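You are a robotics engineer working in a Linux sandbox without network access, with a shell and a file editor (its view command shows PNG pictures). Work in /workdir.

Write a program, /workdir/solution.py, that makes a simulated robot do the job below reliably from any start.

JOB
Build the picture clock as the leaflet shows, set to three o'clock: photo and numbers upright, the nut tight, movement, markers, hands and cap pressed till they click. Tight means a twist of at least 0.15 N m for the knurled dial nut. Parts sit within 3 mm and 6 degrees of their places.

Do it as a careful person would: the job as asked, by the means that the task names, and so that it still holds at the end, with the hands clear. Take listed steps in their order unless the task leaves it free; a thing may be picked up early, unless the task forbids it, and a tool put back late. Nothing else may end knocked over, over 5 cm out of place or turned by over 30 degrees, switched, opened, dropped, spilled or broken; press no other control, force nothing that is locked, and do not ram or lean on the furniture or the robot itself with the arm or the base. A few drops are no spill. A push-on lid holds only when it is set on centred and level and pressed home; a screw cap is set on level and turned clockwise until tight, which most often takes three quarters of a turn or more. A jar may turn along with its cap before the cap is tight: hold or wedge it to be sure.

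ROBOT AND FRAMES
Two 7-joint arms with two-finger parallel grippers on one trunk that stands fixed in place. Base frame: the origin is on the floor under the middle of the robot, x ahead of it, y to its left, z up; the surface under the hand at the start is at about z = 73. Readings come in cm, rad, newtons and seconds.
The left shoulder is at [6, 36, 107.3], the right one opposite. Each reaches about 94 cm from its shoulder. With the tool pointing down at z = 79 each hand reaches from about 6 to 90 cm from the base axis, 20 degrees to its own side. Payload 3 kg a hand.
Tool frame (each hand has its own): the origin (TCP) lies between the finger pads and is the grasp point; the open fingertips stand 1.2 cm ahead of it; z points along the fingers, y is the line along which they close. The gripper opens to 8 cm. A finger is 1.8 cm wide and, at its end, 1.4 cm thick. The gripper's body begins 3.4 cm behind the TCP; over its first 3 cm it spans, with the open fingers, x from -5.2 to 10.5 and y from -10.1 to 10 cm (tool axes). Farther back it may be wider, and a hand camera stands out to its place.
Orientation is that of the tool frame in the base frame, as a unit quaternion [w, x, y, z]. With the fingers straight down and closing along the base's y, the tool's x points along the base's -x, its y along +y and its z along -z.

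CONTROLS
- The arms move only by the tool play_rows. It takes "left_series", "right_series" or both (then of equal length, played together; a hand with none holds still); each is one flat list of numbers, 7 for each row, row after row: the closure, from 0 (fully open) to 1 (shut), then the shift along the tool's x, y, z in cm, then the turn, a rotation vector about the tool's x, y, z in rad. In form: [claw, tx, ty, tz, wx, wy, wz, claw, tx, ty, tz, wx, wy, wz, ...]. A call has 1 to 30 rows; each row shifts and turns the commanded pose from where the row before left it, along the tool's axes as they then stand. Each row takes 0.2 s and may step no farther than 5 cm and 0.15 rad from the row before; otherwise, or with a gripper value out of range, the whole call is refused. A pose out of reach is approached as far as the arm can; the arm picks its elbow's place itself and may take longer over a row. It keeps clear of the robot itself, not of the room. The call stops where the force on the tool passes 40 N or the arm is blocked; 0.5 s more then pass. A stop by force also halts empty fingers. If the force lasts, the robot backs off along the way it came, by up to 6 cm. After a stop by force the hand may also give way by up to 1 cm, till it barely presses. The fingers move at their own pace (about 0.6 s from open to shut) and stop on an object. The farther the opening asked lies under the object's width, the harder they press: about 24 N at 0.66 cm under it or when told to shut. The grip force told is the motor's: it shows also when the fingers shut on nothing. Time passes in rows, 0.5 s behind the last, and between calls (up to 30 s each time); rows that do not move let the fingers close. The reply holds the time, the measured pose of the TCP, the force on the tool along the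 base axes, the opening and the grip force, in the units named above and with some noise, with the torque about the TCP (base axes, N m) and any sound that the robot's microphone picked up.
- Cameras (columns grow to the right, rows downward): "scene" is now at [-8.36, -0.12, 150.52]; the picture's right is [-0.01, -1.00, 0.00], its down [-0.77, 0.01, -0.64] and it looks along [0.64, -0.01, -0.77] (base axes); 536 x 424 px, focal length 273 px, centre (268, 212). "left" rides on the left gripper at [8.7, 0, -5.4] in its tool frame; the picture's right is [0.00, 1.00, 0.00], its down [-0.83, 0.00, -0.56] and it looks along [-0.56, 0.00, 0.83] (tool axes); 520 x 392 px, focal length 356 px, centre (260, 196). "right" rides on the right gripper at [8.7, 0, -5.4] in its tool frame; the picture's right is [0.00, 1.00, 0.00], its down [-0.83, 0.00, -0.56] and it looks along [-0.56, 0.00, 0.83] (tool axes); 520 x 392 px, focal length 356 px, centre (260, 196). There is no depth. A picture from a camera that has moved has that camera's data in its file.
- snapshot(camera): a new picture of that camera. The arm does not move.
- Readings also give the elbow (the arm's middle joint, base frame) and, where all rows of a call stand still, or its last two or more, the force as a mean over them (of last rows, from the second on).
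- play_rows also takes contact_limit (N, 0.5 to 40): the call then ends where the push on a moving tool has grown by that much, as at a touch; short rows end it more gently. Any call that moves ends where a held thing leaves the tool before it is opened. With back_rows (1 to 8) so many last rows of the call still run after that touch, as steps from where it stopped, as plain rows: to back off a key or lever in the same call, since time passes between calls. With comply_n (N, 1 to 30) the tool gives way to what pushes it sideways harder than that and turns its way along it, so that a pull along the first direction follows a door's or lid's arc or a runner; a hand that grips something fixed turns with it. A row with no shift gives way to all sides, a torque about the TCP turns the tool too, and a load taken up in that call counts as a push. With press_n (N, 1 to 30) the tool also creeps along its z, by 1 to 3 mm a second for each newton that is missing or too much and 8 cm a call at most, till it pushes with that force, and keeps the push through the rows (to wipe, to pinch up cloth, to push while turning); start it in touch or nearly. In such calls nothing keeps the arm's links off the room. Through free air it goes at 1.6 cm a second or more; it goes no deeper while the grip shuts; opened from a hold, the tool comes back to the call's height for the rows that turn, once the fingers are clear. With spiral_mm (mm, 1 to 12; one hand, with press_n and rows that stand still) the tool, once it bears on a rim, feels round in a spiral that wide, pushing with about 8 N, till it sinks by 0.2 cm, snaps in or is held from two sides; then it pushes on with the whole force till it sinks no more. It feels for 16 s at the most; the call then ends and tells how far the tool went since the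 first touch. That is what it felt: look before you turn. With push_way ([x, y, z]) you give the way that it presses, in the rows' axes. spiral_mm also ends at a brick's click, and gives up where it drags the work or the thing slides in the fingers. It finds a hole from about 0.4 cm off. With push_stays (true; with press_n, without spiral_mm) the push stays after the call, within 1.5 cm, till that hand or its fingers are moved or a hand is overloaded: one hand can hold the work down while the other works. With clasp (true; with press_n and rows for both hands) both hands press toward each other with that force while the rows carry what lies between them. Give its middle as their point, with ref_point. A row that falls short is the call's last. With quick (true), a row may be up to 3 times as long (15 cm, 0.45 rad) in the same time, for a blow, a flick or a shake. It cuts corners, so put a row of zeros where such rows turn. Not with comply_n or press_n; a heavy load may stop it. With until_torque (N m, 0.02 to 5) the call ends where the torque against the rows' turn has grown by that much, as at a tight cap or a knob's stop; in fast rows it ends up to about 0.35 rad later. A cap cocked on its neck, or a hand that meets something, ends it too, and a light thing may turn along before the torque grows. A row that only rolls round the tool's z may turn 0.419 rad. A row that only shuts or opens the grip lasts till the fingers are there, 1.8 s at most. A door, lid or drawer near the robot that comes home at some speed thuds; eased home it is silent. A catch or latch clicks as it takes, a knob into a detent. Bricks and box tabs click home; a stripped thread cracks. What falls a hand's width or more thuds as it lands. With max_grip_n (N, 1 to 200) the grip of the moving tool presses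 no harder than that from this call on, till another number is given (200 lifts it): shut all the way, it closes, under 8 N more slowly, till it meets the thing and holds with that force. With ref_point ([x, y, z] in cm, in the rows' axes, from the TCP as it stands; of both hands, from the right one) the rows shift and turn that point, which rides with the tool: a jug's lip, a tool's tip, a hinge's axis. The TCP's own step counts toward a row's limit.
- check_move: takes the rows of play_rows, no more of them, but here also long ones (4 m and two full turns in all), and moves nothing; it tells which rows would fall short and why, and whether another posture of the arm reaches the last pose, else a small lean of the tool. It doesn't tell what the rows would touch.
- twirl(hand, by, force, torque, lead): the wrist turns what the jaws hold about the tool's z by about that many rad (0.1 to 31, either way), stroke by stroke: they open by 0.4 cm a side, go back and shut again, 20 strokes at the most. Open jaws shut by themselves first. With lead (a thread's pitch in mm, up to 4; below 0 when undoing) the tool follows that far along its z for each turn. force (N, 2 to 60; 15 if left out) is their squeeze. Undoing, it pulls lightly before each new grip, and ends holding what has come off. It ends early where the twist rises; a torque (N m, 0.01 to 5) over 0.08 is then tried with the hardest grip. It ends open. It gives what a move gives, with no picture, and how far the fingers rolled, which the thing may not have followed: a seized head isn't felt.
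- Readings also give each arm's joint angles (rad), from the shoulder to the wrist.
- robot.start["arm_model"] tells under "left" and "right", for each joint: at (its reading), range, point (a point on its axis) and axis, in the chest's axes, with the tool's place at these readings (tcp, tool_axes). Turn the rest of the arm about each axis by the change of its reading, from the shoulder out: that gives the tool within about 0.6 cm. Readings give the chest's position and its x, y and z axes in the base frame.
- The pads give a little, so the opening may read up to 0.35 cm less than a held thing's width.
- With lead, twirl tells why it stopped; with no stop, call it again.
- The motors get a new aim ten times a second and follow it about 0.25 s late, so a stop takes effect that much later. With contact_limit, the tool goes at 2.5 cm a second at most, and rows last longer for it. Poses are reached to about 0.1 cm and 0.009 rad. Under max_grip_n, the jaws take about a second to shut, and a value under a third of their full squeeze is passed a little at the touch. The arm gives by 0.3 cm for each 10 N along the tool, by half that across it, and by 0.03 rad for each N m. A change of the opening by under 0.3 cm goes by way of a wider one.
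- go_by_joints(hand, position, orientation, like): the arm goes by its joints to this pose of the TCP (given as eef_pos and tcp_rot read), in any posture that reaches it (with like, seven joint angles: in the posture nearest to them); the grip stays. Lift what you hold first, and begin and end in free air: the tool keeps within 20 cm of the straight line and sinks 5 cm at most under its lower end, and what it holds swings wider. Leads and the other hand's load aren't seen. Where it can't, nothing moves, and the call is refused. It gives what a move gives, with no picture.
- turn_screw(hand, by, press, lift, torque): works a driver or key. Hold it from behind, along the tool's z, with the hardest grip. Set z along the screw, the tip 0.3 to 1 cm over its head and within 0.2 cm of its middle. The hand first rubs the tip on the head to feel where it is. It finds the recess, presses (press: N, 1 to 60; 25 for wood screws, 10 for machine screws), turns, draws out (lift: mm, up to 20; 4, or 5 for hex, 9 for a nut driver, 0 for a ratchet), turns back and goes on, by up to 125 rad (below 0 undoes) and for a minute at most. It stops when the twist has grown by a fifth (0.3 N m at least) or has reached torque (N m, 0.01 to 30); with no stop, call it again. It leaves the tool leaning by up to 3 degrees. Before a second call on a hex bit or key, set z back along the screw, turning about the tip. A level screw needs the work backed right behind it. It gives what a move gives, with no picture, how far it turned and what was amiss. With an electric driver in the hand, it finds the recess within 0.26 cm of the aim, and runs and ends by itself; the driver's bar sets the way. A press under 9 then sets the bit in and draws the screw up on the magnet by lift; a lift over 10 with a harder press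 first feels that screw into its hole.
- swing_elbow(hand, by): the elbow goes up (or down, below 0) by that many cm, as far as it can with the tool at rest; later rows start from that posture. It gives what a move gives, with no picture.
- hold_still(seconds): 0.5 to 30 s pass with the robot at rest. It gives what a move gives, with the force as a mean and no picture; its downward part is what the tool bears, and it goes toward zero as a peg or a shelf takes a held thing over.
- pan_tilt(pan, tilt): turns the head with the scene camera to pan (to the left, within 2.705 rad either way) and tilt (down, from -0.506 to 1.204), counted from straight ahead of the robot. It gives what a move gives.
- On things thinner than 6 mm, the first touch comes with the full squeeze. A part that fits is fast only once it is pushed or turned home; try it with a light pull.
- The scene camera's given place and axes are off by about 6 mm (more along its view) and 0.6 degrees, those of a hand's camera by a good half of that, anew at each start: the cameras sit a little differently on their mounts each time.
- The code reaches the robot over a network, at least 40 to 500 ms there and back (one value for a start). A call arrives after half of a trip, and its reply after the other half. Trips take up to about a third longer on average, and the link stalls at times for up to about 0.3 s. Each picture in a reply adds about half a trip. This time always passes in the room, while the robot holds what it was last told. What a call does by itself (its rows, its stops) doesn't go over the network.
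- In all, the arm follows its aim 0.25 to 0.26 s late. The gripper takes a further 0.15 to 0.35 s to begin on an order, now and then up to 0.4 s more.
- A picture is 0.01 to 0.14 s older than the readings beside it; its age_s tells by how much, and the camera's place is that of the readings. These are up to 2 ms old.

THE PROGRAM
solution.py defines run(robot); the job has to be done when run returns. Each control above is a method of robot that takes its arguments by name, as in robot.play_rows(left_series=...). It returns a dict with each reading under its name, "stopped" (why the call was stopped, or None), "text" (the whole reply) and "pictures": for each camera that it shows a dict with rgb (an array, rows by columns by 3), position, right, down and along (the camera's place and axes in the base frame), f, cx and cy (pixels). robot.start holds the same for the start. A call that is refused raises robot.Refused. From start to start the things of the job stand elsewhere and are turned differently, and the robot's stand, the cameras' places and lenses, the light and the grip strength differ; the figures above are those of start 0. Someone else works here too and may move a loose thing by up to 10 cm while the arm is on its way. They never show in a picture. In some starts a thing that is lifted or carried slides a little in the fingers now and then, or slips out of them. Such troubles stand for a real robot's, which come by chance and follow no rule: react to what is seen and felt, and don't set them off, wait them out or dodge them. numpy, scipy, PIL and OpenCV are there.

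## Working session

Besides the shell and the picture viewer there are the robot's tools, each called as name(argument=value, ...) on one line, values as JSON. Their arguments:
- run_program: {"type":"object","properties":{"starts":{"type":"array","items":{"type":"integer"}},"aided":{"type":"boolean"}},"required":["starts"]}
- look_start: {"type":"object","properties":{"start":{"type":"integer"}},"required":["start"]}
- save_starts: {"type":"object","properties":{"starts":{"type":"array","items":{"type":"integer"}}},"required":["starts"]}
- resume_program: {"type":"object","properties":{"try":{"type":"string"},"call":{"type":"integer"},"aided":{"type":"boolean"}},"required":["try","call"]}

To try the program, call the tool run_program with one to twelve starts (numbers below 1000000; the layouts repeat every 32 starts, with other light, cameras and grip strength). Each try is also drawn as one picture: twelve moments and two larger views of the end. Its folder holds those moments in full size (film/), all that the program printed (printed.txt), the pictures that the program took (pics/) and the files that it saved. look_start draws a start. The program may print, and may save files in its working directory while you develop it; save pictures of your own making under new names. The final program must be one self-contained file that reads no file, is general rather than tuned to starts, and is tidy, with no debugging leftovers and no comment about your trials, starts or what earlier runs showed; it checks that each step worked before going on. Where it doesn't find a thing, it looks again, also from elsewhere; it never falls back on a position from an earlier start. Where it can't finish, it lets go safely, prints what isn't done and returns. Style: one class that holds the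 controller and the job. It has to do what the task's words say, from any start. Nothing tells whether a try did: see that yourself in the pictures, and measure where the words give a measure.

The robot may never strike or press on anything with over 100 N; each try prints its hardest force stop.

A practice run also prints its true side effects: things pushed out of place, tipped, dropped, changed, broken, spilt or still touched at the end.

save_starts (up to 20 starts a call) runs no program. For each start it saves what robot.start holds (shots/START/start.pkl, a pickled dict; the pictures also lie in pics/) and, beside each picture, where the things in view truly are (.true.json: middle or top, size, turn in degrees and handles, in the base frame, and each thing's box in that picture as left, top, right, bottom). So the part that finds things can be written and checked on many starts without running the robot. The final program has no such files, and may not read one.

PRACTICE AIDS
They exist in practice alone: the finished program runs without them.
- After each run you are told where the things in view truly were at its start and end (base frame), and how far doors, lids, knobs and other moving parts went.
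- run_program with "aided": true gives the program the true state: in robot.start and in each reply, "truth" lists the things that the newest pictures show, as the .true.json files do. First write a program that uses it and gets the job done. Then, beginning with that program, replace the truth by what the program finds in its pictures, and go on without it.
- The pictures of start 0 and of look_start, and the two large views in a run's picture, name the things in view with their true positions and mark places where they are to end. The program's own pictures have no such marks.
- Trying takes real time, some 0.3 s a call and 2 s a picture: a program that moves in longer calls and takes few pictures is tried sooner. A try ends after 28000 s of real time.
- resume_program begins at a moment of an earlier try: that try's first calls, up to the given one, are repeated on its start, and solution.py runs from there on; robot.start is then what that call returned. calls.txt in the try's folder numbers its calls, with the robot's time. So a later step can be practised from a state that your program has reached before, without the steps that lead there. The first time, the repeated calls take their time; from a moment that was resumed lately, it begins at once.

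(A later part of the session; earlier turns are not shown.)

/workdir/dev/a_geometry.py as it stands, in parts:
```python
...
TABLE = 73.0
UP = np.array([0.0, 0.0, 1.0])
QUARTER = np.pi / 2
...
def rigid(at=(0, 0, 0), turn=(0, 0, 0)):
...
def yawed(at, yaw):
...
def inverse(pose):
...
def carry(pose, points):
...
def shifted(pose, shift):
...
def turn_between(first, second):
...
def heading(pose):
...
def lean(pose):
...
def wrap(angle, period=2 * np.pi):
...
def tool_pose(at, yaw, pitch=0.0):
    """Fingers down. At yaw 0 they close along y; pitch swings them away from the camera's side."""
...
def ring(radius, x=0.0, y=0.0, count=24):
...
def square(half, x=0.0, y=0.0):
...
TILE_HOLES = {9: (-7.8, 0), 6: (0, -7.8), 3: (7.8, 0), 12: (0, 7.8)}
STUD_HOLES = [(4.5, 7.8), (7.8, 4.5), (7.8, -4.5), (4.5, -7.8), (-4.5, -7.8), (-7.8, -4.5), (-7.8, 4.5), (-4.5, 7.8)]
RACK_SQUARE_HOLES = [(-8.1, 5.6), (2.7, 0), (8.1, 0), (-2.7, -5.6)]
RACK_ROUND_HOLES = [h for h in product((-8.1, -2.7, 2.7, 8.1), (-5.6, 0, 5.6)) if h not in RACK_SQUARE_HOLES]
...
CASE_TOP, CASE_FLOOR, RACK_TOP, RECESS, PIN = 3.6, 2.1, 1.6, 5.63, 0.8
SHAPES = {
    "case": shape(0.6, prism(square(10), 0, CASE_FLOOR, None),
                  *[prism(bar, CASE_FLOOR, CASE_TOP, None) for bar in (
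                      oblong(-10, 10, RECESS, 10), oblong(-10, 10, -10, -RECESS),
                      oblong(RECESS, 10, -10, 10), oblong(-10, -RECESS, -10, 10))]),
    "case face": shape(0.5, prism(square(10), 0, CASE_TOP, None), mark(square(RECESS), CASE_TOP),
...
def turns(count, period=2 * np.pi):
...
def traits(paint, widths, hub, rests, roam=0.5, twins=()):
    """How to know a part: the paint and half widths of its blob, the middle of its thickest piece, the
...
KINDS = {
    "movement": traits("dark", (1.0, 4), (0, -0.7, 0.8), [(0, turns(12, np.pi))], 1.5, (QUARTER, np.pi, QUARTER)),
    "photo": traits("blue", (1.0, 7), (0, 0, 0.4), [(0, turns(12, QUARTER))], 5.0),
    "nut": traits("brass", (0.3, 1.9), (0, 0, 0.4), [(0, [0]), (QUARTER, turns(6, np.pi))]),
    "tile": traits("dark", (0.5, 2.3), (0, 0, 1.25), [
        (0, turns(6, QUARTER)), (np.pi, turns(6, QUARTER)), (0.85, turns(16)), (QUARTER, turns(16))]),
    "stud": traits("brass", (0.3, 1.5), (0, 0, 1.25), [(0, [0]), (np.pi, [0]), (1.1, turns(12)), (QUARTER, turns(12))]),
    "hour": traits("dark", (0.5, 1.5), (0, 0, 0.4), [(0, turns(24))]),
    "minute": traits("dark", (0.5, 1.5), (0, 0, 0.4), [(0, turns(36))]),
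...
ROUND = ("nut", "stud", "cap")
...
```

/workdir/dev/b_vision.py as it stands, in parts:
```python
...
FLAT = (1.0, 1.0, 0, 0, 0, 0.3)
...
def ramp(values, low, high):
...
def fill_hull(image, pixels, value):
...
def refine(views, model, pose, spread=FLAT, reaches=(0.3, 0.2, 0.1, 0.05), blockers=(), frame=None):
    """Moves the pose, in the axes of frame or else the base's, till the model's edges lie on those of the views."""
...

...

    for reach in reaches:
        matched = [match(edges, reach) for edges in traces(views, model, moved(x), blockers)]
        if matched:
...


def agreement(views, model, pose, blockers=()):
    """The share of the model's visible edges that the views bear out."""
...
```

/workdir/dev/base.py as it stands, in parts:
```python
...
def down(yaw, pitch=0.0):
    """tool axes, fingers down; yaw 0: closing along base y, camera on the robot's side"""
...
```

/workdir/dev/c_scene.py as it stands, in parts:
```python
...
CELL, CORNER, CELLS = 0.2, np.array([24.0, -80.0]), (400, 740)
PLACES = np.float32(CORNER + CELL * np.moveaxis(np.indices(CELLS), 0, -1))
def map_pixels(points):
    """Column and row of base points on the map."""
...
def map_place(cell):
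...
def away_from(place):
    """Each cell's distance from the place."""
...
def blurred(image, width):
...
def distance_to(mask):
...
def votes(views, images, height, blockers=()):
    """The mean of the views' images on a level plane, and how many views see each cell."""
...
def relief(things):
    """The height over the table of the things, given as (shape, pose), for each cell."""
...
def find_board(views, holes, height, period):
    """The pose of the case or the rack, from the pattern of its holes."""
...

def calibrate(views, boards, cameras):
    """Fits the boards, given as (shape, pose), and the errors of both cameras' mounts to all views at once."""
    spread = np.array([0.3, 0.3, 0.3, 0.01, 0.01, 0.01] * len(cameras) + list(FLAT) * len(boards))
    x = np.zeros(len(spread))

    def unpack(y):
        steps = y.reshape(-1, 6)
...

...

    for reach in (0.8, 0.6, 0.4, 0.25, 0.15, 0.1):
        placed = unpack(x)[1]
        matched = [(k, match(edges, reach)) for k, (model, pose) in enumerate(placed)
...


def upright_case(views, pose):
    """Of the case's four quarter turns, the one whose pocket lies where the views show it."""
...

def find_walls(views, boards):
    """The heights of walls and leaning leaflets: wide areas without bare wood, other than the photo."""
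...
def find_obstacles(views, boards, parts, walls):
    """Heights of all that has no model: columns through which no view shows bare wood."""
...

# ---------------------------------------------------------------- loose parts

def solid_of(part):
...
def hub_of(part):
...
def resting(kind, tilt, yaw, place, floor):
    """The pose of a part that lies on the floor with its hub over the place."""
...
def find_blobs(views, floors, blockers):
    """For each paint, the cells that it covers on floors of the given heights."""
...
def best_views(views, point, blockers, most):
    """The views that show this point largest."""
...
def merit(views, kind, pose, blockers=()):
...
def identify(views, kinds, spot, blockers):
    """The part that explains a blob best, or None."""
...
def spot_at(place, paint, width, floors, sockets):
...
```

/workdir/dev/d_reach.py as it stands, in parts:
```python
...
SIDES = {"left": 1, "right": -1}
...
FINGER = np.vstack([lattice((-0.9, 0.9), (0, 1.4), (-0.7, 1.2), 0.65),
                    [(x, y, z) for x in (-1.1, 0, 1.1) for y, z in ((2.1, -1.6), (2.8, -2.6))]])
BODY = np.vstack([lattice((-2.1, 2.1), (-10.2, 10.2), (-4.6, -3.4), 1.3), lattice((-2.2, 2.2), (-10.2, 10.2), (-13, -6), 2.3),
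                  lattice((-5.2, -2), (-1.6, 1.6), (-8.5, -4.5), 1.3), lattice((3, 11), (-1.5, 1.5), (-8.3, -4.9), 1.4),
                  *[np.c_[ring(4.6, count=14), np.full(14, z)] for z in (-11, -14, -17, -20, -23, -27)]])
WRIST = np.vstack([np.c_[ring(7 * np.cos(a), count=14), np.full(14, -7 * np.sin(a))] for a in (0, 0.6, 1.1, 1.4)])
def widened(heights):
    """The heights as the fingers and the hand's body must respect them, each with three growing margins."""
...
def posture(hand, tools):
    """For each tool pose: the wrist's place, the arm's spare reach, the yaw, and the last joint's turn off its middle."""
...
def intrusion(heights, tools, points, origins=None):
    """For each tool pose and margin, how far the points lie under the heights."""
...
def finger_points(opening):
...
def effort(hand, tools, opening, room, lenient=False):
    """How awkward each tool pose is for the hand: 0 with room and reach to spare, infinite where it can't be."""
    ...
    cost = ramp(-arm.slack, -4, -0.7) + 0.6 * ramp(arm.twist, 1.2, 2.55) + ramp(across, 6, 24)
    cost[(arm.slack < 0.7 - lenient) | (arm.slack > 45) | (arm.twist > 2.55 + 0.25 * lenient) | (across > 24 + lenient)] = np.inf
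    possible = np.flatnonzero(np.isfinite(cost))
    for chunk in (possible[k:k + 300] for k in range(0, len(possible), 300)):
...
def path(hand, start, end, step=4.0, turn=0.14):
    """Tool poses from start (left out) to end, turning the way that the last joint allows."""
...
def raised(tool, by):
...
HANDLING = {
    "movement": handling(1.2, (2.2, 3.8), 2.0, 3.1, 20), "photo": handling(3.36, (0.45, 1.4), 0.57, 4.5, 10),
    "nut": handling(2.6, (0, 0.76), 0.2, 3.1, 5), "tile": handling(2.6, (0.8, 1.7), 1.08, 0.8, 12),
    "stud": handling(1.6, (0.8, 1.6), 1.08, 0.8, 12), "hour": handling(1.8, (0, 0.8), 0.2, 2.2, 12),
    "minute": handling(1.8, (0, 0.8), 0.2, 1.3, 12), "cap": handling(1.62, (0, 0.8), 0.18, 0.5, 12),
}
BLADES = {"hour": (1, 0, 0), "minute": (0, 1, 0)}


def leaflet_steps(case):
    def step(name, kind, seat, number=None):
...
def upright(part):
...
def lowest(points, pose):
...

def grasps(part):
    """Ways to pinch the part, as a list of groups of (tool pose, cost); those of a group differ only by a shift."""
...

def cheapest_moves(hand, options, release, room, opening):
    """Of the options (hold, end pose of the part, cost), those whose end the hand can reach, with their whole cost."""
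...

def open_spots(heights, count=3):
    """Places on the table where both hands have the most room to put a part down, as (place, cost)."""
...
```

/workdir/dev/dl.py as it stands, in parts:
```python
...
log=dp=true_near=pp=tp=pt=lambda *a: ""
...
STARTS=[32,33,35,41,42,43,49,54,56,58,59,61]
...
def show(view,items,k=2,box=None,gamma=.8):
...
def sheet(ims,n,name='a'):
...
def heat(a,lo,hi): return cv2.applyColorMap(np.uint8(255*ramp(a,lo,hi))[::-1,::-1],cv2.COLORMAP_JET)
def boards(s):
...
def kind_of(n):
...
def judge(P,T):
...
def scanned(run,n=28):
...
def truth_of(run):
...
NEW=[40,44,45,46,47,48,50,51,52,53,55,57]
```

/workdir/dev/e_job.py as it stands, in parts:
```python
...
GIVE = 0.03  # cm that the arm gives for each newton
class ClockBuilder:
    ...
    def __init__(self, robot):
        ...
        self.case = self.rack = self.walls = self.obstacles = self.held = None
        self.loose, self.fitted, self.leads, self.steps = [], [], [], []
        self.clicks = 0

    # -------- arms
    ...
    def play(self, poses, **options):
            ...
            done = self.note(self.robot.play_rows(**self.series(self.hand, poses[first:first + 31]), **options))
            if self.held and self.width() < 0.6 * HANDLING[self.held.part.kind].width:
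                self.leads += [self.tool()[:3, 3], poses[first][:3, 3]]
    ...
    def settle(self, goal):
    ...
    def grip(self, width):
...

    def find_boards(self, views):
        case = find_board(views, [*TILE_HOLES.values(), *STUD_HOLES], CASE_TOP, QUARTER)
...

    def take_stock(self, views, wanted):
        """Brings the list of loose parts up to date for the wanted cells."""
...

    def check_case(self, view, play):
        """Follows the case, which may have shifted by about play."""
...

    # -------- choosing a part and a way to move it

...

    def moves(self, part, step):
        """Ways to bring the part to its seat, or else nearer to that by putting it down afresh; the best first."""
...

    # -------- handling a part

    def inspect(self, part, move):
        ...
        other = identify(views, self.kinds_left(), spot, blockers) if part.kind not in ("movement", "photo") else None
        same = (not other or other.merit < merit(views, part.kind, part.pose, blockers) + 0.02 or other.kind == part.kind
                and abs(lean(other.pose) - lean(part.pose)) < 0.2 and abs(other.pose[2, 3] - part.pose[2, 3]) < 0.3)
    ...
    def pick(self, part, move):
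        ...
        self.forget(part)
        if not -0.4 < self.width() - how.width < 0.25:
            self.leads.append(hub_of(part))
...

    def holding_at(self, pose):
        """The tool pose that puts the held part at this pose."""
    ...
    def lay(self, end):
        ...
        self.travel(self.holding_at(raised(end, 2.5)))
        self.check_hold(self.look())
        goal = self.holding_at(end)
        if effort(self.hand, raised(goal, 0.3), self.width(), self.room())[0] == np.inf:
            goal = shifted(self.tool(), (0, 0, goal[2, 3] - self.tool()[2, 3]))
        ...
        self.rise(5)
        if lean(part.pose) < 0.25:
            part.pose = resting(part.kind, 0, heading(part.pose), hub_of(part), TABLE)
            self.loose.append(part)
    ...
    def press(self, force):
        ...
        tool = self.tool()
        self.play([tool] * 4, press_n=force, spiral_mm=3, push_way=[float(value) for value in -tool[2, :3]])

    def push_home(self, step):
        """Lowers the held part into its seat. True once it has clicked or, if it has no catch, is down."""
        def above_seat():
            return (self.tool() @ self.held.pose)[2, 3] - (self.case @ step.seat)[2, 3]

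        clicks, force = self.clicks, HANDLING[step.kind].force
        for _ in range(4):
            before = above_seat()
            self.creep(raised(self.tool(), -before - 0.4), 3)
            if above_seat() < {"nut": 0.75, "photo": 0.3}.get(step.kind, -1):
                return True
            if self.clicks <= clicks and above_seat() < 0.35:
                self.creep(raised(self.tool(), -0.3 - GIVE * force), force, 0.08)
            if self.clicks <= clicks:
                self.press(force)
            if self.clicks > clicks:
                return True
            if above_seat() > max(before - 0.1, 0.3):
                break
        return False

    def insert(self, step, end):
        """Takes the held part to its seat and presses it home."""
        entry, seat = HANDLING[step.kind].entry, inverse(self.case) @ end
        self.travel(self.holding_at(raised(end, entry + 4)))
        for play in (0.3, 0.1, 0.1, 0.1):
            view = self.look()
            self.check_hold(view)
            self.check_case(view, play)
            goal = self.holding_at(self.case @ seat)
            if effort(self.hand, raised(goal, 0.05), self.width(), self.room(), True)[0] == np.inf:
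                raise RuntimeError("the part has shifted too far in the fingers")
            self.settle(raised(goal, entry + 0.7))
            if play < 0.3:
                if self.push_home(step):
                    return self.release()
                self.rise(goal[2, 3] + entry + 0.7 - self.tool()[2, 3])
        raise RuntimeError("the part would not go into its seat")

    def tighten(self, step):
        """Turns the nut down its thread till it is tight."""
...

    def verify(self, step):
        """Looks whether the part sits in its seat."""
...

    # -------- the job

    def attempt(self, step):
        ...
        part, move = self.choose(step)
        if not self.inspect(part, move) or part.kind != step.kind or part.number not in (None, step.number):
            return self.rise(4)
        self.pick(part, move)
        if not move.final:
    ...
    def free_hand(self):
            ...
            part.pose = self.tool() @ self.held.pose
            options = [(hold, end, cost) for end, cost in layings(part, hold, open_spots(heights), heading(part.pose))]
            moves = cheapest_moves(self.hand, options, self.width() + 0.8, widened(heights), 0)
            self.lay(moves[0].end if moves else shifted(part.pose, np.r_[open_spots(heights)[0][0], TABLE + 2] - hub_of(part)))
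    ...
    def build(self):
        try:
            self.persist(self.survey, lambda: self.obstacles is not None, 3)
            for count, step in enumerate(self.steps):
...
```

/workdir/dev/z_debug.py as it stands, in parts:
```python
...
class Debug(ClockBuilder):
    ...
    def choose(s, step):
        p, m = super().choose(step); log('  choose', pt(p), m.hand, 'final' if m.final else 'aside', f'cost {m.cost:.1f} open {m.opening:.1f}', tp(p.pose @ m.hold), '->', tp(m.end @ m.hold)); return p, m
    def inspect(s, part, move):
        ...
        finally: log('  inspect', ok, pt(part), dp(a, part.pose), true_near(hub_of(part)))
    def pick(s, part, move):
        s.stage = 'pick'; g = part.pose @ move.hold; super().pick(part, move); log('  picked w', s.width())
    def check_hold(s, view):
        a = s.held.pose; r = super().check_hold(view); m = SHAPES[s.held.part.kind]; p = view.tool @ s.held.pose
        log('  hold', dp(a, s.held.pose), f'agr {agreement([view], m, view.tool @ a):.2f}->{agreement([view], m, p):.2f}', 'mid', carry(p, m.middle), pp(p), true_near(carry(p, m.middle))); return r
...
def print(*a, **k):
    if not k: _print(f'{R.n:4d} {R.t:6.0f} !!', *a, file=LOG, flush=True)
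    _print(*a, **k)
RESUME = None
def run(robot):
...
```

```bash
cd /workdir; cp -r dev dev_bak20; python - <<'E'
from ed import *
# ---- scene
sub('c','''def find_walls(views, boards):''','''def follow_case(views, guesses, blockers):
    """The pose, near one of the guesses, that the views bear out for the case; None if there is none."""
    face = SHAPES["case face"]
    poses = [refine(views, face, pose, (play, play, 0, 0, 0, play / 10), (1.5 * play, play, 0.2, 0.1, 0.05), blockers)
             for pose, play in guesses]
    best = max(poses, key=lambda pose: agreement(views, face, pose, blockers))
    return best if agreement(views, face, best, blockers) > 0.33 else None


def seek_case(views, last, blockers):
    """The case after it has been pushed away: a square of its size without wood, with wood around it."""
    shares, count = votes(views, [view.paint for view in views], CASE_TOP - 0.5)
    covered, guesses = np.float32((shares[..., 0] - 0.5) * (count > 0)), []
    for yaw in heading(last) + np.linspace(-0.3, 0.3, 7):
        stamp = np.zeros((181, 181), np.float32)
        for half, value in ((12.5, -1), (10.3, 1)):
            fill_hull(stamp, 90 + carry(yawed((0, 0, 0), yaw), np.c_[square(half), np.zeros(4)])[:, 1::-1] / CELL, value)
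        fit = np.where(away_from(last[:2, 3]) < 13, cv2.filter2D(covered, -1, stamp), -np.inf)
        place = map_place(np.unravel_index(fit.argmax(), CELLS))
        guesses += [(yawed((*place + shift, TABLE), yaw), 0.7) for shift in ring(0.9, count=4)]
    return follow_case(views, guesses + [(last, 0.3)], blockers)


def find_walls(views, boards):''')
sub('c','''# ---------------------------------------------------------------- loose parts
''','''def blind_spots(views, boards, walls):
    """Places on the table that too few of the views show."""
    unseen = ((votes(views, [view.free for view in views], 0.8, boards)[1] < 2) & (relief(boards) == 0)
              & (distance_to(walls > 0) > 1) & (distance_to(walls > 40) > 8) & (np.abs(PLACES - (64, -11)) < (32, 61)).all(-1))
    places = []
    while len(places) < 4 and unseen.any():
        places.append(map_place(np.unravel_index((blurred(unseen, 3.0) * unseen).argmax(), CELLS)))
        unseen &= away_from(places[-1]) > 12
    return places


# ---------------------------------------------------------------- loose parts
''')
sub('c','''    spread = np.array([0.3, 0.3, 0.3, 0.01, 0.01, 0.01] * len(cameras) + list(FLAT) * len(boards))
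    x = np.zeros(len(spread))
''','''    spread = np.array([0.3, 0.3, 0.3, 0.01, 0.01, 0.01] * len(cameras) + list(FLAT) * len(boards))
    x = np.concatenate([np.r_[camera.fault[:3, 3], turn_between(np.eye(4), camera.fault)] for camera in cameras.values()]
                       + [np.zeros(6 * len(boards))])
''')
sub('c','def calibrate(views, boards, cameras):','def calibrate(views, boards, cameras, reaches):')
sub('c','    for reach in (0.8, 0.6, 0.4, 0.25, 0.15, 0.1):\n','    for reach in reaches:\n')
# ---- models
sub('a','''"hour": traits("dark", (0.5, 1.5), (0, 0, 0.4), [(0, turns(24))]),''','''"hour": traits("dark", (0.5, 1.5), (0, 0, 0.4), [(0, turns(24))]),''')
# ---- reach
sub('d','''    cost[(arm.slack < 0.7 - lenient) | (arm.slack > 45) | (arm.twist > 2.55 + 0.25 * lenient) | (across > 24 + lenient)] = np.inf
''','''    cost += 4 * ramp(-arm.slack, -0.7, 0.3) + 2 * ramp(arm.twist, 2.55, 2.8)
    cost[(arm.slack < 0.7 - 0.7 * lenient) | (arm.slack > 45) | (arm.twist > 2.55 + 0.25 * lenient) | (across > 24 + lenient)] = np.inf
''')
swap('d','def grasps(part):','def cheapest_moves','''def bulk(part):
    """How wide the fingers must open to pass round the part from any side."""
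    return 2 * np.linalg.norm((carry(part.pose, SHAPES[part.kind].corners) - hub_of(part))[:, :2], axis=1).max()


def grasps(part, rough):
    """Ways to pinch the part, as a list of groups of (tool pose, cost); those of a group differ only by a shift.

    A rough pinch comes from any side, so that the part may turn as the fingers close.
    """
    how, axis = HANDLING[part.kind], part.pose[:3, 2]
    line = carry(part.pose, np.outer(np.linspace(*how.band, 17), UP))
    if upright(part):
        limit, pitches = part.pose[2, 3] + how.low, (0, -0.2, 0.2, -0.35, 0.35, -0.5, 0.5, -0.65, -0.8)
    else:
        limit, pitches = lowest(SHAPES[part.kind].corners, part.pose) + 0.15, np.arange(-0.88, 0.6, 0.08)
    if rough:
        yaws = heading(part.pose) + turns(24)
    elif abs(axis[2]) < 0.95:
        yaws = np.arctan2(axis[1], axis[0]) + turns(2)
    else:
        yaws = heading(part.pose) + turns(4 if part.kind == "tile" else 24)
    groups = []
    for yaw, pitch in product(yaws, pitches):
        tool, cost, over = tool_pose(line[8], yaw, pitch), (2.5 if upright(part) or rough else 0.5) * abs(pitch), 0
        if rough:
            cost += abs(np.sin(2 * (yaw - heading(part.pose))))
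        if part.kind in BLADES:
            toward_camera = tool_pose((0, 0, 0), yaw)[:3, 0] @ part.pose[:3, :3] @ BLADES[part.kind]
            cost += 0.8 * (1 - toward_camera) if abs(toward_camera) > 0.6 else 3
            over = 0.1 * (abs(toward_camera) <= 0.6)
        tool = raised(tool, max(limit + over - lowest(FINGER, tool), -0.3))
        group = []
        for slide in np.linspace(-1.6, 1.6, 17):
            slid = shifted(tool, slide * np.array([np.cos(yaw), np.sin(yaw), 0]))
            x, _, z = ((line - slid[:3, 3]) @ slid[:3, :3]).T
            pinched = (np.abs(x) < 0.75) & (z < 1.2)
            length = pinched.mean() * np.ptp(how.band)
            if length > 0.28:
                group.append((slid, cost + 4 * max(0, 0.55 - length) + 0.8 * abs(x[pinched].mean())))
        if group:
            groups.append(sorted(group, key=lambda grasp: grasp[1])[:6])
    return groups


def pickups(part, hand, room, manner):
    """The grasps that the hand can reach, as (the tool's pose in the part's frame, cost); the best first."""
    groups = grasps(part, manner.rough)
    costs = iter(effort(hand, [tool for group in groups for tool, _ in group], manner.opening, room, manner.lenient))
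    best = [min(((tool, cost + next(costs)) for tool, cost in group), key=lambda grasp: grasp[1]) for group in groups]
    return sorted(((inverse(part.pose) @ tool, cost) for tool, cost in best if cost < np.inf), key=lambda pickup: pickup[1])


def manners(part):
    """Ways to go about picking the part up, from the safest to the last resort."""
    width = HANDLING[part.kind].width
    ways = [(width + 1.2, False, False), (width + 0.5, False, False), (width + 0.5, True, False)]
    if part.kind in ("tile", "stud", "nut", "cap"):
        ways.append((bulk(part) + 0.3, True, True))
    return [Bag(opening=opening, lenient=lenient, rough=rough) for opening, lenient, rough in ways]


def layings(part, hold, spots, yaw, rough):
    """Poses to put the held part down in, as (pose, cost): upright, or else nearer to it, or at least in the open."""
    now, axis = lean(part.pose), (part.pose @ hold)[:3, 1]
    tilts = [(now, 0 if upright(part) else 12 + 12 * part.layings)]
    if not rough:
        tilts = [(0, 0)] if upright(part) else tilts + [(tilt, cost) for tilt, cost in UPRIGHTING if tilt < now - 0.3]
    toward_upright = np.sign(np.cross(part.pose[:3, 2], UP) @ axis) if now < 3 else 0
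    for (tilt, cost), way in product(tilts, (1, -1)):
        turned = rigid(turn=way * (now - tilt) * axis) @ part.pose
        if (way == (toward_upright or 1) or now >= 3) and (turned @ hold)[2, 2] < -0.55:
            turned = raised(turned, TABLE - min(lowest(SHAPES[part.kind].corners, turned), lowest(FINGER, turned @ hold) - 0.12))
            fall = lowest(SHAPES[part.kind].corners, turned) - TABLE
            for turn in turns(12):
                pose = yawed((0, 0, 0), turn) @ turned
                astray = 0 if part.kind in ROUND else 0.2 * abs(wrap(heading(pose) - yaw))
                for place, crowding in spots:
                    yield shifted(pose, np.r_[place - pose[:2, 3], 0]), cost + crowding + astray + (10 if tilt < 0.2 else 1) * fall


''')
sub('d','''BLADES = {"hour": (1, 0, 0), "minute": (0, 1, 0)}
''','''BLADES = {"hour": (1, 0, 0), "minute": (0, 1, 0)}
UPRIGHTING = [(0, 0), (0.15, 1.5), (0.95, 4), (QUARTER, 5), (1.75, 5.5), (1.85, 6.5), (1.95, 8)]  # (tilt when put down, cost)
''')
swap('d','def cheapest_moves','def open_spots','''def cheapest_moves(hand, options, release, room):
    """Of the options (hold, end pose of the part, cost), those whose end the hand can reach, with their whole cost."""
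    costs = effort(hand, [end @ hold for hold, end, _ in options], release, room) + [cost for _, _, cost in options]
    return [Bag(hand=hand, hold=options[k][0], end=options[k][1], cost=costs[k]) for k in np.argsort(costs)[:12] if costs[k] < np.inf]


''')
# ---- job
sub('e','''        self.loose, self.fitted, self.leads, self.steps = [], [], [], []
        self.clicks = 0
''','''        self.steps, self.fitted, self.loose = [], [], []
        self.leads, self.blind_spots = [], []
        self.mapped = False
        self.clicks = 0
''')
sub('e','self.width() < 0.6 * HANDLING[self.held.part.kind].width:','self.width() < 0.3:')
swap('e','    def find_boards(self, views):','    def take_stock','''    def fit_boards(self, views, case, rack, reaches):
        return calibrate(views, [(SHAPES["case face"], case), (SHAPES["rack"], rack)], self.cameras, reaches)

    def find_boards(self, views):
        case = find_board(views, [*TILE_HOLES.values(), *STUD_HOLES], CASE_TOP, QUARTER)
        rack = find_board(views, RACK_ROUND_HOLES + RACK_SQUARE_HOLES, RACK_TOP, np.pi)
        case, rack = self.fit_boards(views, case, rack, (0.8, 0.6, 0.4, 0.25, 0.15, 0.1))
        if agreement(views, SHAPES["case face"], case) < 0.3:
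            raise RuntimeError("the case was not found")
        self.case = upright_case(views, case)
        self.rack = max(rack, rack @ yawed((0, 0, 0), np.pi), key=lambda pose: agreement(views, SHAPES["rack"], pose))
        self.steps = leaflet_steps(self.case)

    def close_views(self, hand, point):
        """Views from all round the point, from as near as the hand works."""
        tools = np.array([tool_pose(point, yaw) for yaw in turns(16)])
        yaws = posture(hand, tools).yaw
        usable = [k for k in np.argsort(yaws) if effort(hand, tools[k], 8, self.room())[0] < 2]
        views = []
        for k in dict.fromkeys(part[0] for part in (usable, usable[len(usable) // 3:], usable[2 * len(usable) // 3:], usable[-1:]) if part):
            if self.within_reach(hand, [tools[k]]):
                self.travel(tools[k], 8)
                views.append(self.look())
        return views

    def survey(self):
        """Maps the table: the case, the rack, what is in the way, and the loose parts."""
        if self.obstacles is not None:
            self.use(None)
        self.hand, self.mapped = "right", False
        views = self.scan()
        if not self.fitted:
            self.find_boards(views)
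        elif not self.case_at(seek_case(views, self.case, self.built())):
            raise RuntimeError("the case was not found")
        self.walls = find_walls(views, self.boards())
        self.take_stock(views, relief(self.boards()[:1]) == 0 if self.obstacles is None else np.ones(CELLS, bool))
        self.obstacles = find_obstacles(views, self.boards(), self.loose, self.walls)
        self.blind_spots = blind_spots(views, self.boards(), self.walls)
        if not self.fitted:
            views += self.close_views("left", self.rack[:3, 3] + (RACK_TOP + 4.5) * UP)
            views += self.close_views("right", self.case[:3, 3] + (CASE_TOP + 3.5) * UP)
            self.case, self.rack = self.fit_boards(views, self.case, self.rack, (0.25, 0.15, 0.1, 0.07))
        self.mapped = True

''')
swap('e','    def check_case(self, view, play):','    # -------- choosing','''    def case_at(self, pose):
        if pose is not None:
            self.case = pose
        return pose is not None

    def check_case(self, view, things):
        """Follows the case; if it has been pushed away, looks for it from higher up. True if the view showed it."""
        def blockers(seen):
            return things + ([(SHAPES[self.held.part.kind], seen.tool @ self.held.pose)] if self.held else [])

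        guesses = [(shifted(self.case, (x, y, 0)), 0.25) for x, y in [(0, 0), *ring(0.5, count=4)]]
        if self.case_at(follow_case([view], guesses, blockers(view))):
            return True
        self.rise(TABLE + 22 - self.tool()[2, 3])
        view = self.look()
        if not self.case_at(seek_case([view], self.case, blockers(view)[len(things):])):
            self.mapped = False
            raise RuntimeError("the case is not where it was")
        return False

    def check_hold(self, view):
        """Measures how the part sits in the fingers, where it may have slid or swung. True if that could be seen."""
        kind, start = self.held.part.kind, view.tool @ self.held.pose
        model = SHAPES[kind]
        pinch = view.tool @ rigid(carry(self.held.pose, np.mean(HANDLING[kind].band) * UP))

        def fit(shifts, swings, spread, doubt):
            fits = [refine([view], model, pinch @ rigid((x, 0, z), (0, swing, 0)) @ inverse(pinch) @ start,
                           spread, (0.15, 0.1, 0.05), frame=pinch) for x, z in shifts for swing in swings]
            return max(((agreement([view], model, pose) - doubt, pose) for pose in fits), key=lambda one: one[0])

        around, free = ((0, 0), (0, 0.35), (-0.35, 0), (0.35, 0)), (0.15, 0.08, 0.25, 0.08, 0.15, 0.15)
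        fits = [fit(((0, 0), (-0.2, 0), (0.2, 0)), [0], (0.1, 0.03, 0.03, 0.005, 0.01, 0.04), 0),
                fit(around, [0], (0.15, 0.08, 0.2, 0.06, 0.06, 0.12), 0.08), fit(around, (-0.3, 0.3), free, 0.15)]
        if max(score for score, _ in fits) < 0.5:
            fits.append(fit(around, (-1.5, -1.2, -0.9, -0.6, 0.6, 0.9, 1.2, 1.5), free, 0.2))
        log('  fits', *[f'{s:.2f} {dp(self.held.pose, inverse(view.tool) @ p)}' for s, p in fits[:2]], *[f'{s:.2f}' for s, p in fits[2:]])  #DBG
        score, pose = max(fits, key=lambda one: one[0])
        self.held.sure = score > 0.35
        if self.held.sure:
            self.held.pose = inverse(view.tool) @ pose
        return self.held.sure

''')
swap('e','    def moves(self, part, step):','    # -------- handling a part','''    def in_the_way(self, step):
        """The loose parts that lie on the case where the step's part is to go."""
        taken = distance_to(relief([(SHAPES[step.kind], self.case @ step.seat)]) > 0) < 1.0
        return [part for part in self.loose if (taken & (relief([solid_of(part)]) > 0)).any()]

    def moves(self, part, step):
        """Ways to bring the part to its seat, or else nearer to that by putting it down afresh; the best first."""
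        heights, seat = self.heights(part), self.case @ step.seat
        room, spots = widened(heights), open_spots(heights)
        seats = [seat @ yawed((0, 0, 0), turn) for turn in turns(24 if part.kind in ROUND else 1)]
        seated = Bag(kind=step.kind, pose=seat)
        afresh = min((cost for hand in SIDES for _, cost in pickups(seated, hand, room, manners(seated)[0])), default=9)
        for manner in manners(part):
            ready = part.kind == step.kind and part.number == step.number and upright(part) and not manner.rough
            release, moves = (manner.opening if manner.rough else HANDLING[part.kind].width) + 0.8, []
            for hand in SIDES:
                holds = pickups(part, hand, room, manner)
                direct = [(hold, end, cost) for hold, cost in holds for end in seats if ready]
                aside = [(hold, end, cost + more + afresh + 1.2 + 2 * part.layings * ready)
                         for hold, cost in holds[:8 if upright(part) or manner.rough else None]
                         for end, more in layings(part, hold, spots, heading(seat), manner.rough)]
                for options, final in ((direct, True), (aside, False)):
                    moves += [Bag(final=final, **vars(move), **vars(manner)) for move in cheapest_moves(hand, options, release, room)]
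            yield from sorted(moves, key=lambda move: move.cost)[:24:3]

    def choose(self, step):
        """The part to take and the move for it. Looks again, nearby and then all over, while there is none."""
        surveyed = False
        while True:
            if not self.mapped:
                self.survey()
                surveyed = True
            while self.leads:
                known = list(self.loose)
                self.search(self.leads.pop(0))
                if any(part.kind == step.kind and not any(part is old for old in known) for part in self.loose):
                    self.leads = []
            for part in self.in_the_way(step) + self.candidates(step):
                for move in self.moves(part, step):
                    grasp, end = part.pose @ move.hold, move.end @ move.hold
                    if self.within_reach(move.hand, [raised(grasp, 7), grasp, raised(grasp, 7), raised(end, 6), end]):
                        return part, move
            if surveyed and not self.blind_spots:
                raise LookupError("its part is not to be found within reach")
            self.mapped = bool(self.blind_spots)
            self.leads, self.blind_spots = self.blind_spots, []

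''')
sub('e','merit(views, part.kind, part.pose, blockers) + 0.02 or','merit(views, part.kind, part.pose, blockers) + 0.04 or')
swap('e','''        if not -0.4 < self.width() - how.width < 0.25:''','''    def holding_at''','''        if not (0.5 < self.width() < move.opening - 0.15 if move.rough else -0.4 < self.width() - how.width < 0.25):
            self.leads.append(hub_of(part))
            if self.width() > 0.3:
                self.grip(move.opening)
            raise RuntimeError("the fingers did not get the part")
        pose = inverse(self.tool()) @ part.pose
        self.held = Bag(part=part, pose=shifted(pose, (0, -carry(pose, np.mean(how.band) * UP)[1], 0)), sure=not move.rough)
        self.rise(2.5)

''')
sub('e','''        self.check_hold(self.look())
        goal = self.holding_at(end)
''','''        sure = self.held.sure and self.check_hold(self.look())
        goal = self.holding_at(end)
''')
sub('e','''        if lean(part.pose) < 0.25:
''','''        if sure and lean(part.pose) < 0.25:
''')
swap('e','    def push_home(self, step):','    def tighten','''    def push_home(self, step):
        """Lowers the held part into its seat, ledge by ledge. True once it has clicked or, if it has no catch, is down."""
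        def above_seat():
            return (self.tool() @ self.held.pose)[2, 3] - (self.case @ step.seat)[2, 3]

        def home():
            return self.clicks > clicks or above_seat() < {"nut": 0.75, "photo": 0.3}.get(step.kind, -np.inf)

        clicks, force = self.clicks, HANDLING[step.kind].force
        for _ in range(4):
            self.creep(raised(self.tool(), -above_seat() - 0.4), 3)
            if not home() and above_seat() < 0.35:
                self.creep(raised(self.tool(), -0.3 - GIVE * force), force, 0.08)
            before = above_seat()
            if not home():
                self.press(force)
            if home() or not 0.3 < above_seat() < before - 0.25:
                break
        return home()

    def insert(self, step, end):
        """Takes the held part to its seat and presses it home."""
        entry, seat, near = HANDLING[step.kind].entry, inverse(self.case) @ end, False
        self.travel(self.holding_at(raised(end, entry + 4)))
        for _ in range(6):
            view = self.look()
            if not self.check_hold(view):
                raise RuntimeError("the part has turned over in the fingers")
            in_view = self.check_case(view, self.built())
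            goal = self.holding_at(self.case @ seat)
            if effort(self.hand, raised(goal, 0.1), self.width(), self.room(), True)[0] == np.inf:
                raise RuntimeError("the hand can't reach the seat with the part as it is held")
            if not in_view:
                self.travel(raised(goal, entry + 4))
            self.settle(raised(goal, entry + 0.7))
            if near and in_view:
                if self.push_home(step):
                    return self.release()
                self.rise(goal[2, 3] + entry + 0.9 - self.tool()[2, 3])
            near = True
        raise RuntimeError("the part would not go into its seat")

''')
sub('e','spiral_mm=3','spiral_mm=2.5')
swap('e','    def verify(self, step):','    # -------- the job','''    def sits_right(self, step, views):
        """Whether the views show the step's part in its seat, neither raised nor turned."""
        seat, model = self.case @ step.seat, SHAPES[step.kind]
        blockers = self.boards()[:1] + [(SHAPES[other.kind], self.case @ other.seat) for other in self.fitted if other is not step]
        pose = refine(views, model, seat, (0.03, 0.03, 0.3, 0.01, 0.01, 0.2 * (step.kind not in ROUND)), (0.25, 0.15, 0.1, 0.05), blockers, seat)
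        log('  verify', step.name, dp(seat, pose), round(agreement(views, model, pose, blockers), 2), true_near(carry(seat, model.middle)))  #DBG
        return agreement(views, model, pose, blockers) > 0.25 and abs(pose[2, 3] - seat[2, 3]) < 0.3 and abs(turn_between(seat, pose)[2]) < 0.1

    def verify(self, step):
        """Looks whether the part has stayed in its seat, if need be from two more sides."""
        self.rise(6)
        views = [self.look()]
        if self.check_case(views[0], self.built() + [(SHAPES[step.kind], self.case @ step.seat)]) and self.sits_right(step, views):
            return
        for _ in range(2):
            views += self.look_at((self.case @ step.seat)[:3, 3], views, 20)
        if not self.sits_right(step, views[1:]):
            self.leads.append((self.case @ step.seat)[:3, 3])
            raise RuntimeError("the part does not sit right")

''')
sub('e','''        if not self.inspect(part, move) or part.kind != step.kind or part.number not in (None, step.number):
            return self.rise(4)
''','''        obstructs = any(part is other for other in self.in_the_way(step))
        if not self.inspect(part, move) or not (obstructs or part.kind == step.kind and part.number in (None, step.number)):
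            return self.rise(4)
''')
sub('e','''layings(part, hold, open_spots(heights), heading(part.pose))]
            moves = cheapest_moves(self.hand, options, self.width() + 0.8, widened(heights), 0)''','''layings(part, hold, open_spots(heights), heading(part.pose), not self.held.sure)]
            moves = cheapest_moves(self.hand, options, self.width() + 0.8, widened(heights))''')
sub('e','lambda: self.obstacles is not None, 3)','lambda: self.mapped, 3)')
# ---- debug wrapper
sub('z','''    def pick(s, part, move):
        s.stage = 'pick'; g = part.pose @ move.hold; super().pick(part, move); log('  picked w', s.width())''','''    def pick(s, part, move):
        s.stage = 'pick'; g = part.pose @ move.hold; super().pick(part, move); log('  picked w', s.width(), 'elbow', s.reading[s.hand + '_elbow'], s.reading[s.hand + '_joint angles'])
    def fit_boards(s, *a):
        r = super().fit_boards(*a); log('  calib', *[f'{h} {dp(np.eye(4), c.fault)}' for h, c in s.cameras.items()], pp(r[0]), pp(r[1])); return r''')
sub('z',"'final' if m.final else 'aside',","'final' if m.final else 'ROUGH' if m.rough else 'aside',")
sub('z','''    _print(*a, **k)
''','''    if 'Setback' not in str(a[0]): _print(*a, **k)
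''')
E
cat > dev/q21.py <<'E'
exec(open('/workdir/dev/dl.py').read())
np.set_printoptions(legacy='1.25')
def mapped(s):
    b=ClockBuilder(Bag(start={})); f=f'/workdir/v/m{s}.pkl'
    if os.path.exists(f): b.case,b.rack,b.walls,b.obstacles,b.loose=pickle.load(open(f,'rb'))
    elif s in STARTS:
        b.case,b.rack,_=pickle.load(open(f'/workdir/v/b{s}.pkl','rb')); b.walls,b.obstacles,b.loose=pickle.load(open(f'/workdir/v/st{s}.pkl','rb'))
    else:
        V,b=scanned(f'020_start{s}'); b.walls=find_walls(V,b.boards()); b.take_stock(V,relief(b.boards()[:1])==0); b.obstacles=find_obstacles(V,b.boards(),b.loose,b.walls)
        pickle.dump((b.case,b.rack,b.walls,b.obstacles,b.loose),open(f,'wb'))
        for p in b.loose: p.views=0
        print(s,'blind',np.round(blind_spots(V,b.boards(),b.walls)).tolist()); judge(b.loose,truth_of(f'020_start{s}'))
    b.steps=leaflet_steps(b.case); return b
for s in map(int,sys.argv[1:]):
    b=mapped(s); o=[]; t1=time.time()
    for st in b.steps:
        C=b.candidates(st)
        if not C or C[0].kind!=st.kind: o.append(st.name+':none'); b.fitted.append(st); continue
        txt=st.name[:3]+st.name[-2:].strip()+':'
        for k in range(5):
            for p in b.candidates(st):
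                m=next(b.moves(p,st),None) if p.kind==st.kind and p.number in (st.number,None) else None
                if m: break
            if not m: p=C[0]; txt+=f'FAIL{hub_of(p).round(1)}'; break
            g=p.pose@m.hold; e=m.end@m.hold
            pit=lambda t: round(np.degrees(np.arcsin(t[2,0])))
            txt+=f"{m.hand[0]}{m.cost:.0f}"+'L'*m.lenient+'R'*m.rough+(f"({pit(g)},{pit(e)})" if pit(g) or pit(e) else '')+('' if m.final else f'>{round(np.degrees(lean(m.end)))}>')
            if m.final: break
            p.pose=m.end if lean(m.end)<.01 or lean(m.end)>3 else resting(p.kind,0 if lean(m.end)<.3 else QUARTER if lean(m.end)>1.3 else 1.1 if p.kind=='stud' else .85,heading(m.end),m.end[:2,3],TABLE); p.layings+=1
            if upright(p): p.number=st.number
        if '>' in txt or '(' in txt or 'FAIL' in txt or 'L' in txt: o.append(txt)
        b.forget(p); b.fitted.append(st)
    print(s,round(time.time()-t1),*o,flush=True)
E
(timeout 570 python dev/q21.py 40 44 45 46 47 48 > v/o1.txt 2>&1 &) ; timeout 570 python dev/q21.py 50 51 52 53 55 57 > v/o2.txt 2>&1; cat v/o1.txt v/o2.txt
```

```text
40 blind [[79.0, -4.0], [33.0, 40.0], [33.0, 17.0], [33.0, -3.0]]
   MISS movement [86.4, -36.9, 76.1] 0
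   extra []
   good 17 [0.5  0.54 0.56 0.58] err 0.12
40 44 movement:none til3:l14LR>49>r1(-23,26)>0>r0 til12:l1(-11,-11) stu2:l3>0>r0 stu6:l2(-11,-11) capap:r2(-11,-11)
44 blind [[34.0, -62.0], [91.0, -67.0], [75.0, -67.0], [78.0, -16.0]]
   extra []
   good 18 [0.53 0.56 0.57 0.57] err 0.1
44 41 stu3:r3(-20,-20) stu8:l4(37,37)
45 blind [[34.0, -62.0], [79.0, -19.0], [75.0, -68.0], [91.0, -68.0]]
   BAD movement [73.7, -56.1, 76.1] 0 -> movement 0 0.71 0 0.37 0 
   extra []
   good 17 [0.57 0.6  0.61 0.62] err 0.13
45 49 til6:r3(-11,-11) til12:l6(-29,-29)>0>r1 stu4:r2(-20,-20) stu6:l2>0>r0 stu7:l2(-20,-20)
46 blind [[34.0, -59.0], [74.0, -12.0], [32.0, 43.0], [32.0, 20.0]]
   extra []
   good 18 [0.37 0.54 0.55 0.56] err 0.13
46 46 til3:l1>0>r0 stu7:l3(29,29) stu8:FAIL[67.  27.8 73.9] hound:FAIL[ 93.7 -36.   73.4] minnd:r3(-29,-29)
47 blind [[90.0, -67.0], [73.0, -68.0], [34.0, -62.0], [80.0, -17.0]]
   extra [('hour', 0, 89, 54, 0.39), ('minute', 0, 89, 52, 0.4), ('minute', 0, 89, 63, 0.36)]
   good 18 [0.51 0.52 0.55 0.56] err 0.11
47 46 til6:r3(29,29) til3:FAIL[75.9 12.4 74.2] til12:r1(-11,-11) stu6:r4(-20,-20) stu7:l5(37,37) stu8:l3>0>r0
50 blind [[77.0, -68.0], [91.0, -68.0], [34.0, -63.0], [76.0, -25.0]]
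   extra []
   good 18 [0.51 0.54 0.55 0.55] err 0.13
50 44 til3:l2>0>r0 til12:l4>0>r0 stu5:r2(-11,-11) stu7:l4(-29,-29) hound:r2(20,20)
51 blind [[76.0, -9.0], [32.0, 21.0], [32.0, 42.0], [32.0, -2.0]]
   extra []
   good 18 [0.59 0.6  0.61 0.61] err 0.14
51 43 stu3:l2(-11,-11) stu5:l4(-29,-29)
52 blind [[79.0, -14.0], [34.0, -59.0], [91.0, -63.0], [33.0, 26.0]]
   extra []
   good 18 [0.58 0.62 0.63 0.64] err 0.13
52 53 til3:l1>0>r0 til12:l2>0>r0 stu3:l3(-20,-20) stu5:l2(-20,-20) stu7:l3(37,37) stu8:FAIL[61.7 30.1 74.2]
53 blind [[85.0, -16.0], [34.0, -59.0], [91.0, -63.0], [73.0, -64.0]]
   extra []
   good 18 [0.57 0.6  0.62 0.63] err 0.23
53 48 til6:r3>0>r0 til3:l4(37,37)>0>r0 stu3:r4(29,29) stu5:l8(46,46)>0>r1(-11,-11) capap:r1(-11,-11)
55 blind [[34.0, -59.0], [74.0, -14.0], [33.0, 39.0], [33.0, 9.0]]
   BAD photo [47.6, -38.7, 73.7] 0 -> photo 0 0.99 -2 0.39 0 
   extra []
   good 17 [0.61 0.61 0.64 0.65] err 0.17
55 47 til9:l3(-20,-20) til3:l4(20,20)>0>r1 til12:l2>0>r1
57 blind [[34.0, -62.0], [91.0, -67.0], [73.0, -67.0], [80.0, -20.0]]
   extra []
   good 18 [0.57 0.58 0.6  0.6 ] err 0.11
57 46 til9:l3>0>r1 til6:l5L(20,20) stu5:l3(-20,-20)
```

```bash
cd /workdir; cat v/o1.txt | tail -4; sed -n '/^def mapped/,/b.steps=leaflet_steps(b.case); return b/p' dev/q21.py >> dev/dl.py; sed -i '/^def mapped/,/b.steps=leaflet_steps(b.case); return b/d' dev/q21.py
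cat > dev/q22.py <<'E'
exec(open('/workdir/dev/dl.py').read())
np.set_printoptions(legacy='1.25',precision=2)
ims=[];pics=[]
for s,at in eval(sys.argv[1]):
    b=mapped(s); p=min(b.loose,key=lambda p:np.hypot(*(hub_of(p)[:2]-at)))
    room=b.room(p); m=manners(p)[-1]; w=m.opening if p.kind=='tile' else HANDLING[p.kind].width+.5
    G=np.array([t for g in grasps(p,m.rough) for t,_ in g]); best=[]
    for h in SIDES:
        a=posture(h,G); f=intrusion(room.fingers,G,finger_points(w))[:,0]; bd=intrusion(room.body,G,BODY)[:,0]; wr=intrusion(room.body,G,WRIST,a.wrist)[:,0]
        v=np.c_[-a.slack,a.twist-2.8,f,bd,wr]
        for k in np.argsort(np.maximum(v,0).sum(1))[:1]: best.append((np.maximum(v[k],0).sum(),h,round(a.yaw[k],2),round(np.arcsin(G[k,2,0]),2),v[k]))
    print(s,p.kind,hub_of(p),round(np.degrees(lean(p.pose))),round(heading(p.pose),2),'best slack,twist,finger,body,wrist',min(best)[1:])
    H=b.heights(); c=map_pixels(hub_of(p)); im=cv2.getRectSubPix(H,(120,120),tuple(map(float,c))); im=cv2.resize(heat(im**.5,0,3.5),None,fx=3,fy=3,interpolation=0); cv2.circle(im,(180,180),2,(255,255,255),-1); ims.append(im)
    V=scanned(f'020_start{s}')[0] if s in NEW else boards(s)[0]; v=best_views(V,hub_of(p),b.boards(),3)[0]; pics.append(show(v,[(p.kind,p.pose)],2,360))
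sheet(ims+pics,len(ims))
E
timeout 500 python dev/q22.py "[(46,(67,27.8)),(52,(61.7,30.1)),(47,(75.9,12.4)),(46,(93.7,-36))]"
```

```text
48 blind [[73.0, -67.0], [90.0, -67.0], [34.0, -62.0], [33.0, 29.0]]
   extra []
   good 18 [0.57 0.58 0.6  0.6 ] err 0.14
48 48 nutut:r2(20,20) stu1:r2(-11,-11) stu7:l3(-20,-20) hound:r1(-11,-11)
46 stud [67.01 27.77 73.9 ] 63 -1.08 best slack,twist,finger,body,wrist ('left', -1.6, 0.72, array([-13.69,  -2.34,  -0.07,   0.35,  -9.8 ]))
52 stud [61.67 30.07 74.25] 0 0.02 best slack,twist,finger,body,wrist ('left', 0.8, -0.35, array([-26.56,  -0.99,  -1.  ,   0.56, -13.21]))
47 tile [75.94 12.36 74.25] 0 -0.53 best slack,twist,finger,body,wrist ('left', -0.53, 0.2, array([ -1.59,  -2.21,   0.36,  -3.33, -15.59]))
46 hour [ 93.66 -36.03  73.4 ] 0 -2.11 best slack,twist,finger,body,wrist ('right', -2.37, 0.8, array([ 0.88,  0.22, 27.02, 18.23, -5.86]))
```

View /workdir/v/a.png

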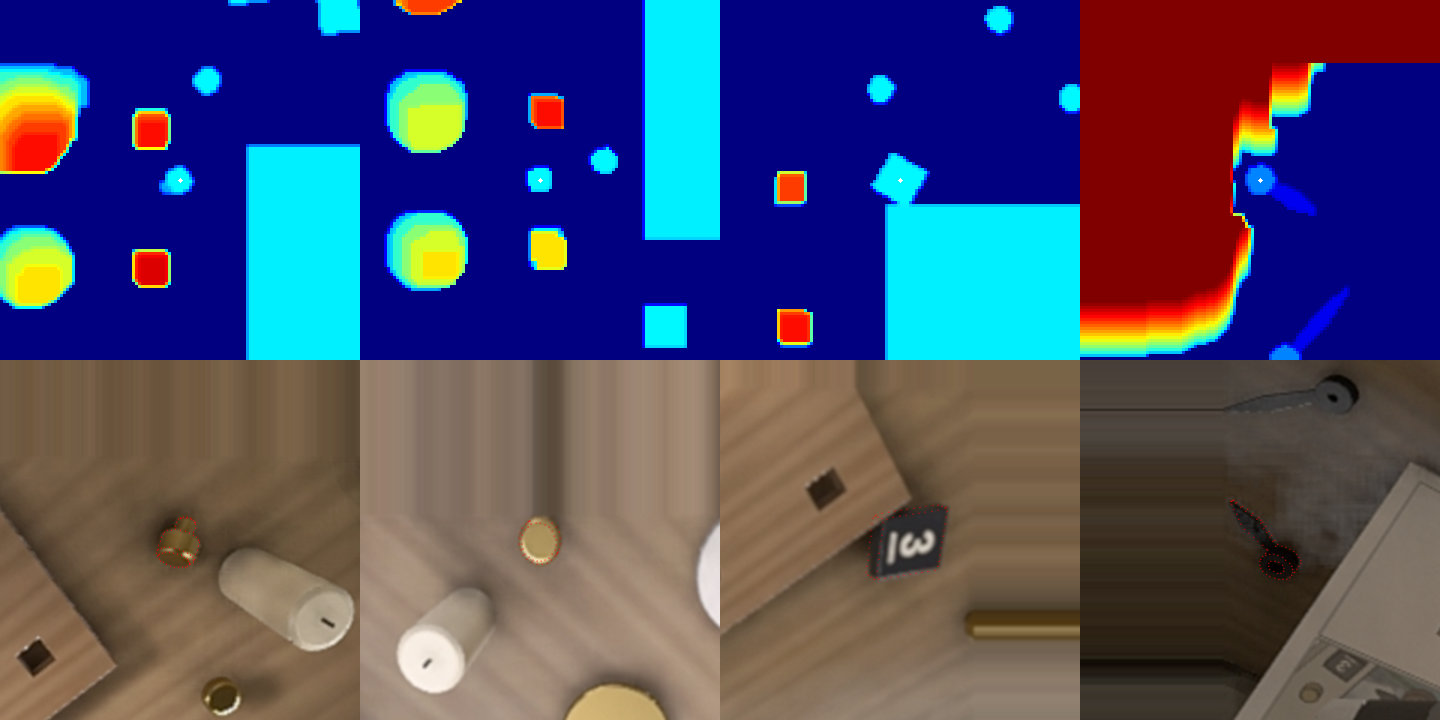

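```bash
cd /workdir; cat > dev/q23.py <<'E'
exec(open('/workdir/dev/dl.py').read())
np.set_printoptions(legacy='1.25',precision=2)
ims=[]
for s,k in [(40,'movement'),(45,'movement'),(46,'movement'),(55,'photo')]:
    V,b=scanned(f'020_start{s}'); t=[t for t in truth_of(f'020_start{s}') if kind_of(t['name'])==k][0]; B=b.boards()
    P=yawed((0,0,0),np.radians(t['yaw'])); P=shifted(P,np.r_[t['centre'][:2],0]-carry(P,SHAPES[k].middle)*(1,1,0)+(0,0,TABLE))
    vs=best_views(V,carry(P,KINDS[k].hub),B,6); R=refine(vs,SHAPES[k],P)
    blob=find_blobs(V,relief(B),B)[KINDS[k].paint]; d=blurred(distance_to(~blob),.2)*(away_from(P[:2,3])<6); c=np.unravel_index(d.argmax(),CELLS)
    sp=spot_at(map_place(c),KINDS[k].paint,float(d[c]),relief(B),b.sockets()); part=identify(V,[k],sp,B)
    print(s,len(vs),'true merit',merit(vs,k,R),agreement(vs,SHAPES[k],R),'spot',sp.place-carry(P,KINDS[k].hub)[:2],sp.width,'found',part and (part.merit,part.pose[:2,3]-R[:2,3],np.degrees(heading(part.pose)-heading(R))),[(round(g[0],2),np.degrees(heading(g[2])-heading(R)).round(),(g[2]-R)[:2,3]) for g in guesses(vs[:3],[k],sp)])
    for v in vs[:2]:
        ims.append(show(v,[(k,part.pose if part else R)],2,260,.6)); w=Bag(**vars(v)); w.rgb=np.ascontiguousarray(v.paint[...,[1,2,0]] if k=='movement' else v.paint[...,[1,3,0]]); ims.append(show(w,[(k,R)],2,260))
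    ims.append(cv2.resize(cv2.getRectSubPix(np.uint8(blob*255),(100,100),tuple(map(float,map_pixels(P[:2,3])))),(260,260))[::-1,::-1,None].repeat(3,2))
sheet(ims,5)
E
timeout 500 python dev/q23.py
```

```text
40 6 true merit 0.5290148499036095 0.6928214990986248 spot [-2.2  1.7] 1.690787672996521 found None [(0.11, 271.0, array([-1.69,  0.83]))]
45 4 true merit 0.5844643263373749 0.7515554237801856 spot [-0.7  0.5] 2.5652053356170654 found (0.3704072523770206, array([ 0.54, -0.21]), 0.06709361401124872) [(0.29, 173.0, array([-0.91,  0.32]))]
46 4 true merit 0.6115236874665262 0.6457223738114853 spot [-0.1  1.1] 2.791910409927368 found (0.6115122576781251, array([0., 0.]), 0.004097079999974459) [(0.36, 174.0, array([-0.07,  1.38]))]
55 5 true merit 0.851907799173204 0.7154351987119725 spot [0.4 4.1] 2.284797191619873 found (0.3855223784089168, array([-0.54,  0.92]), 178.71740451387828) [(0.79, 176.0, array([-0.25,  0.41]))]
```

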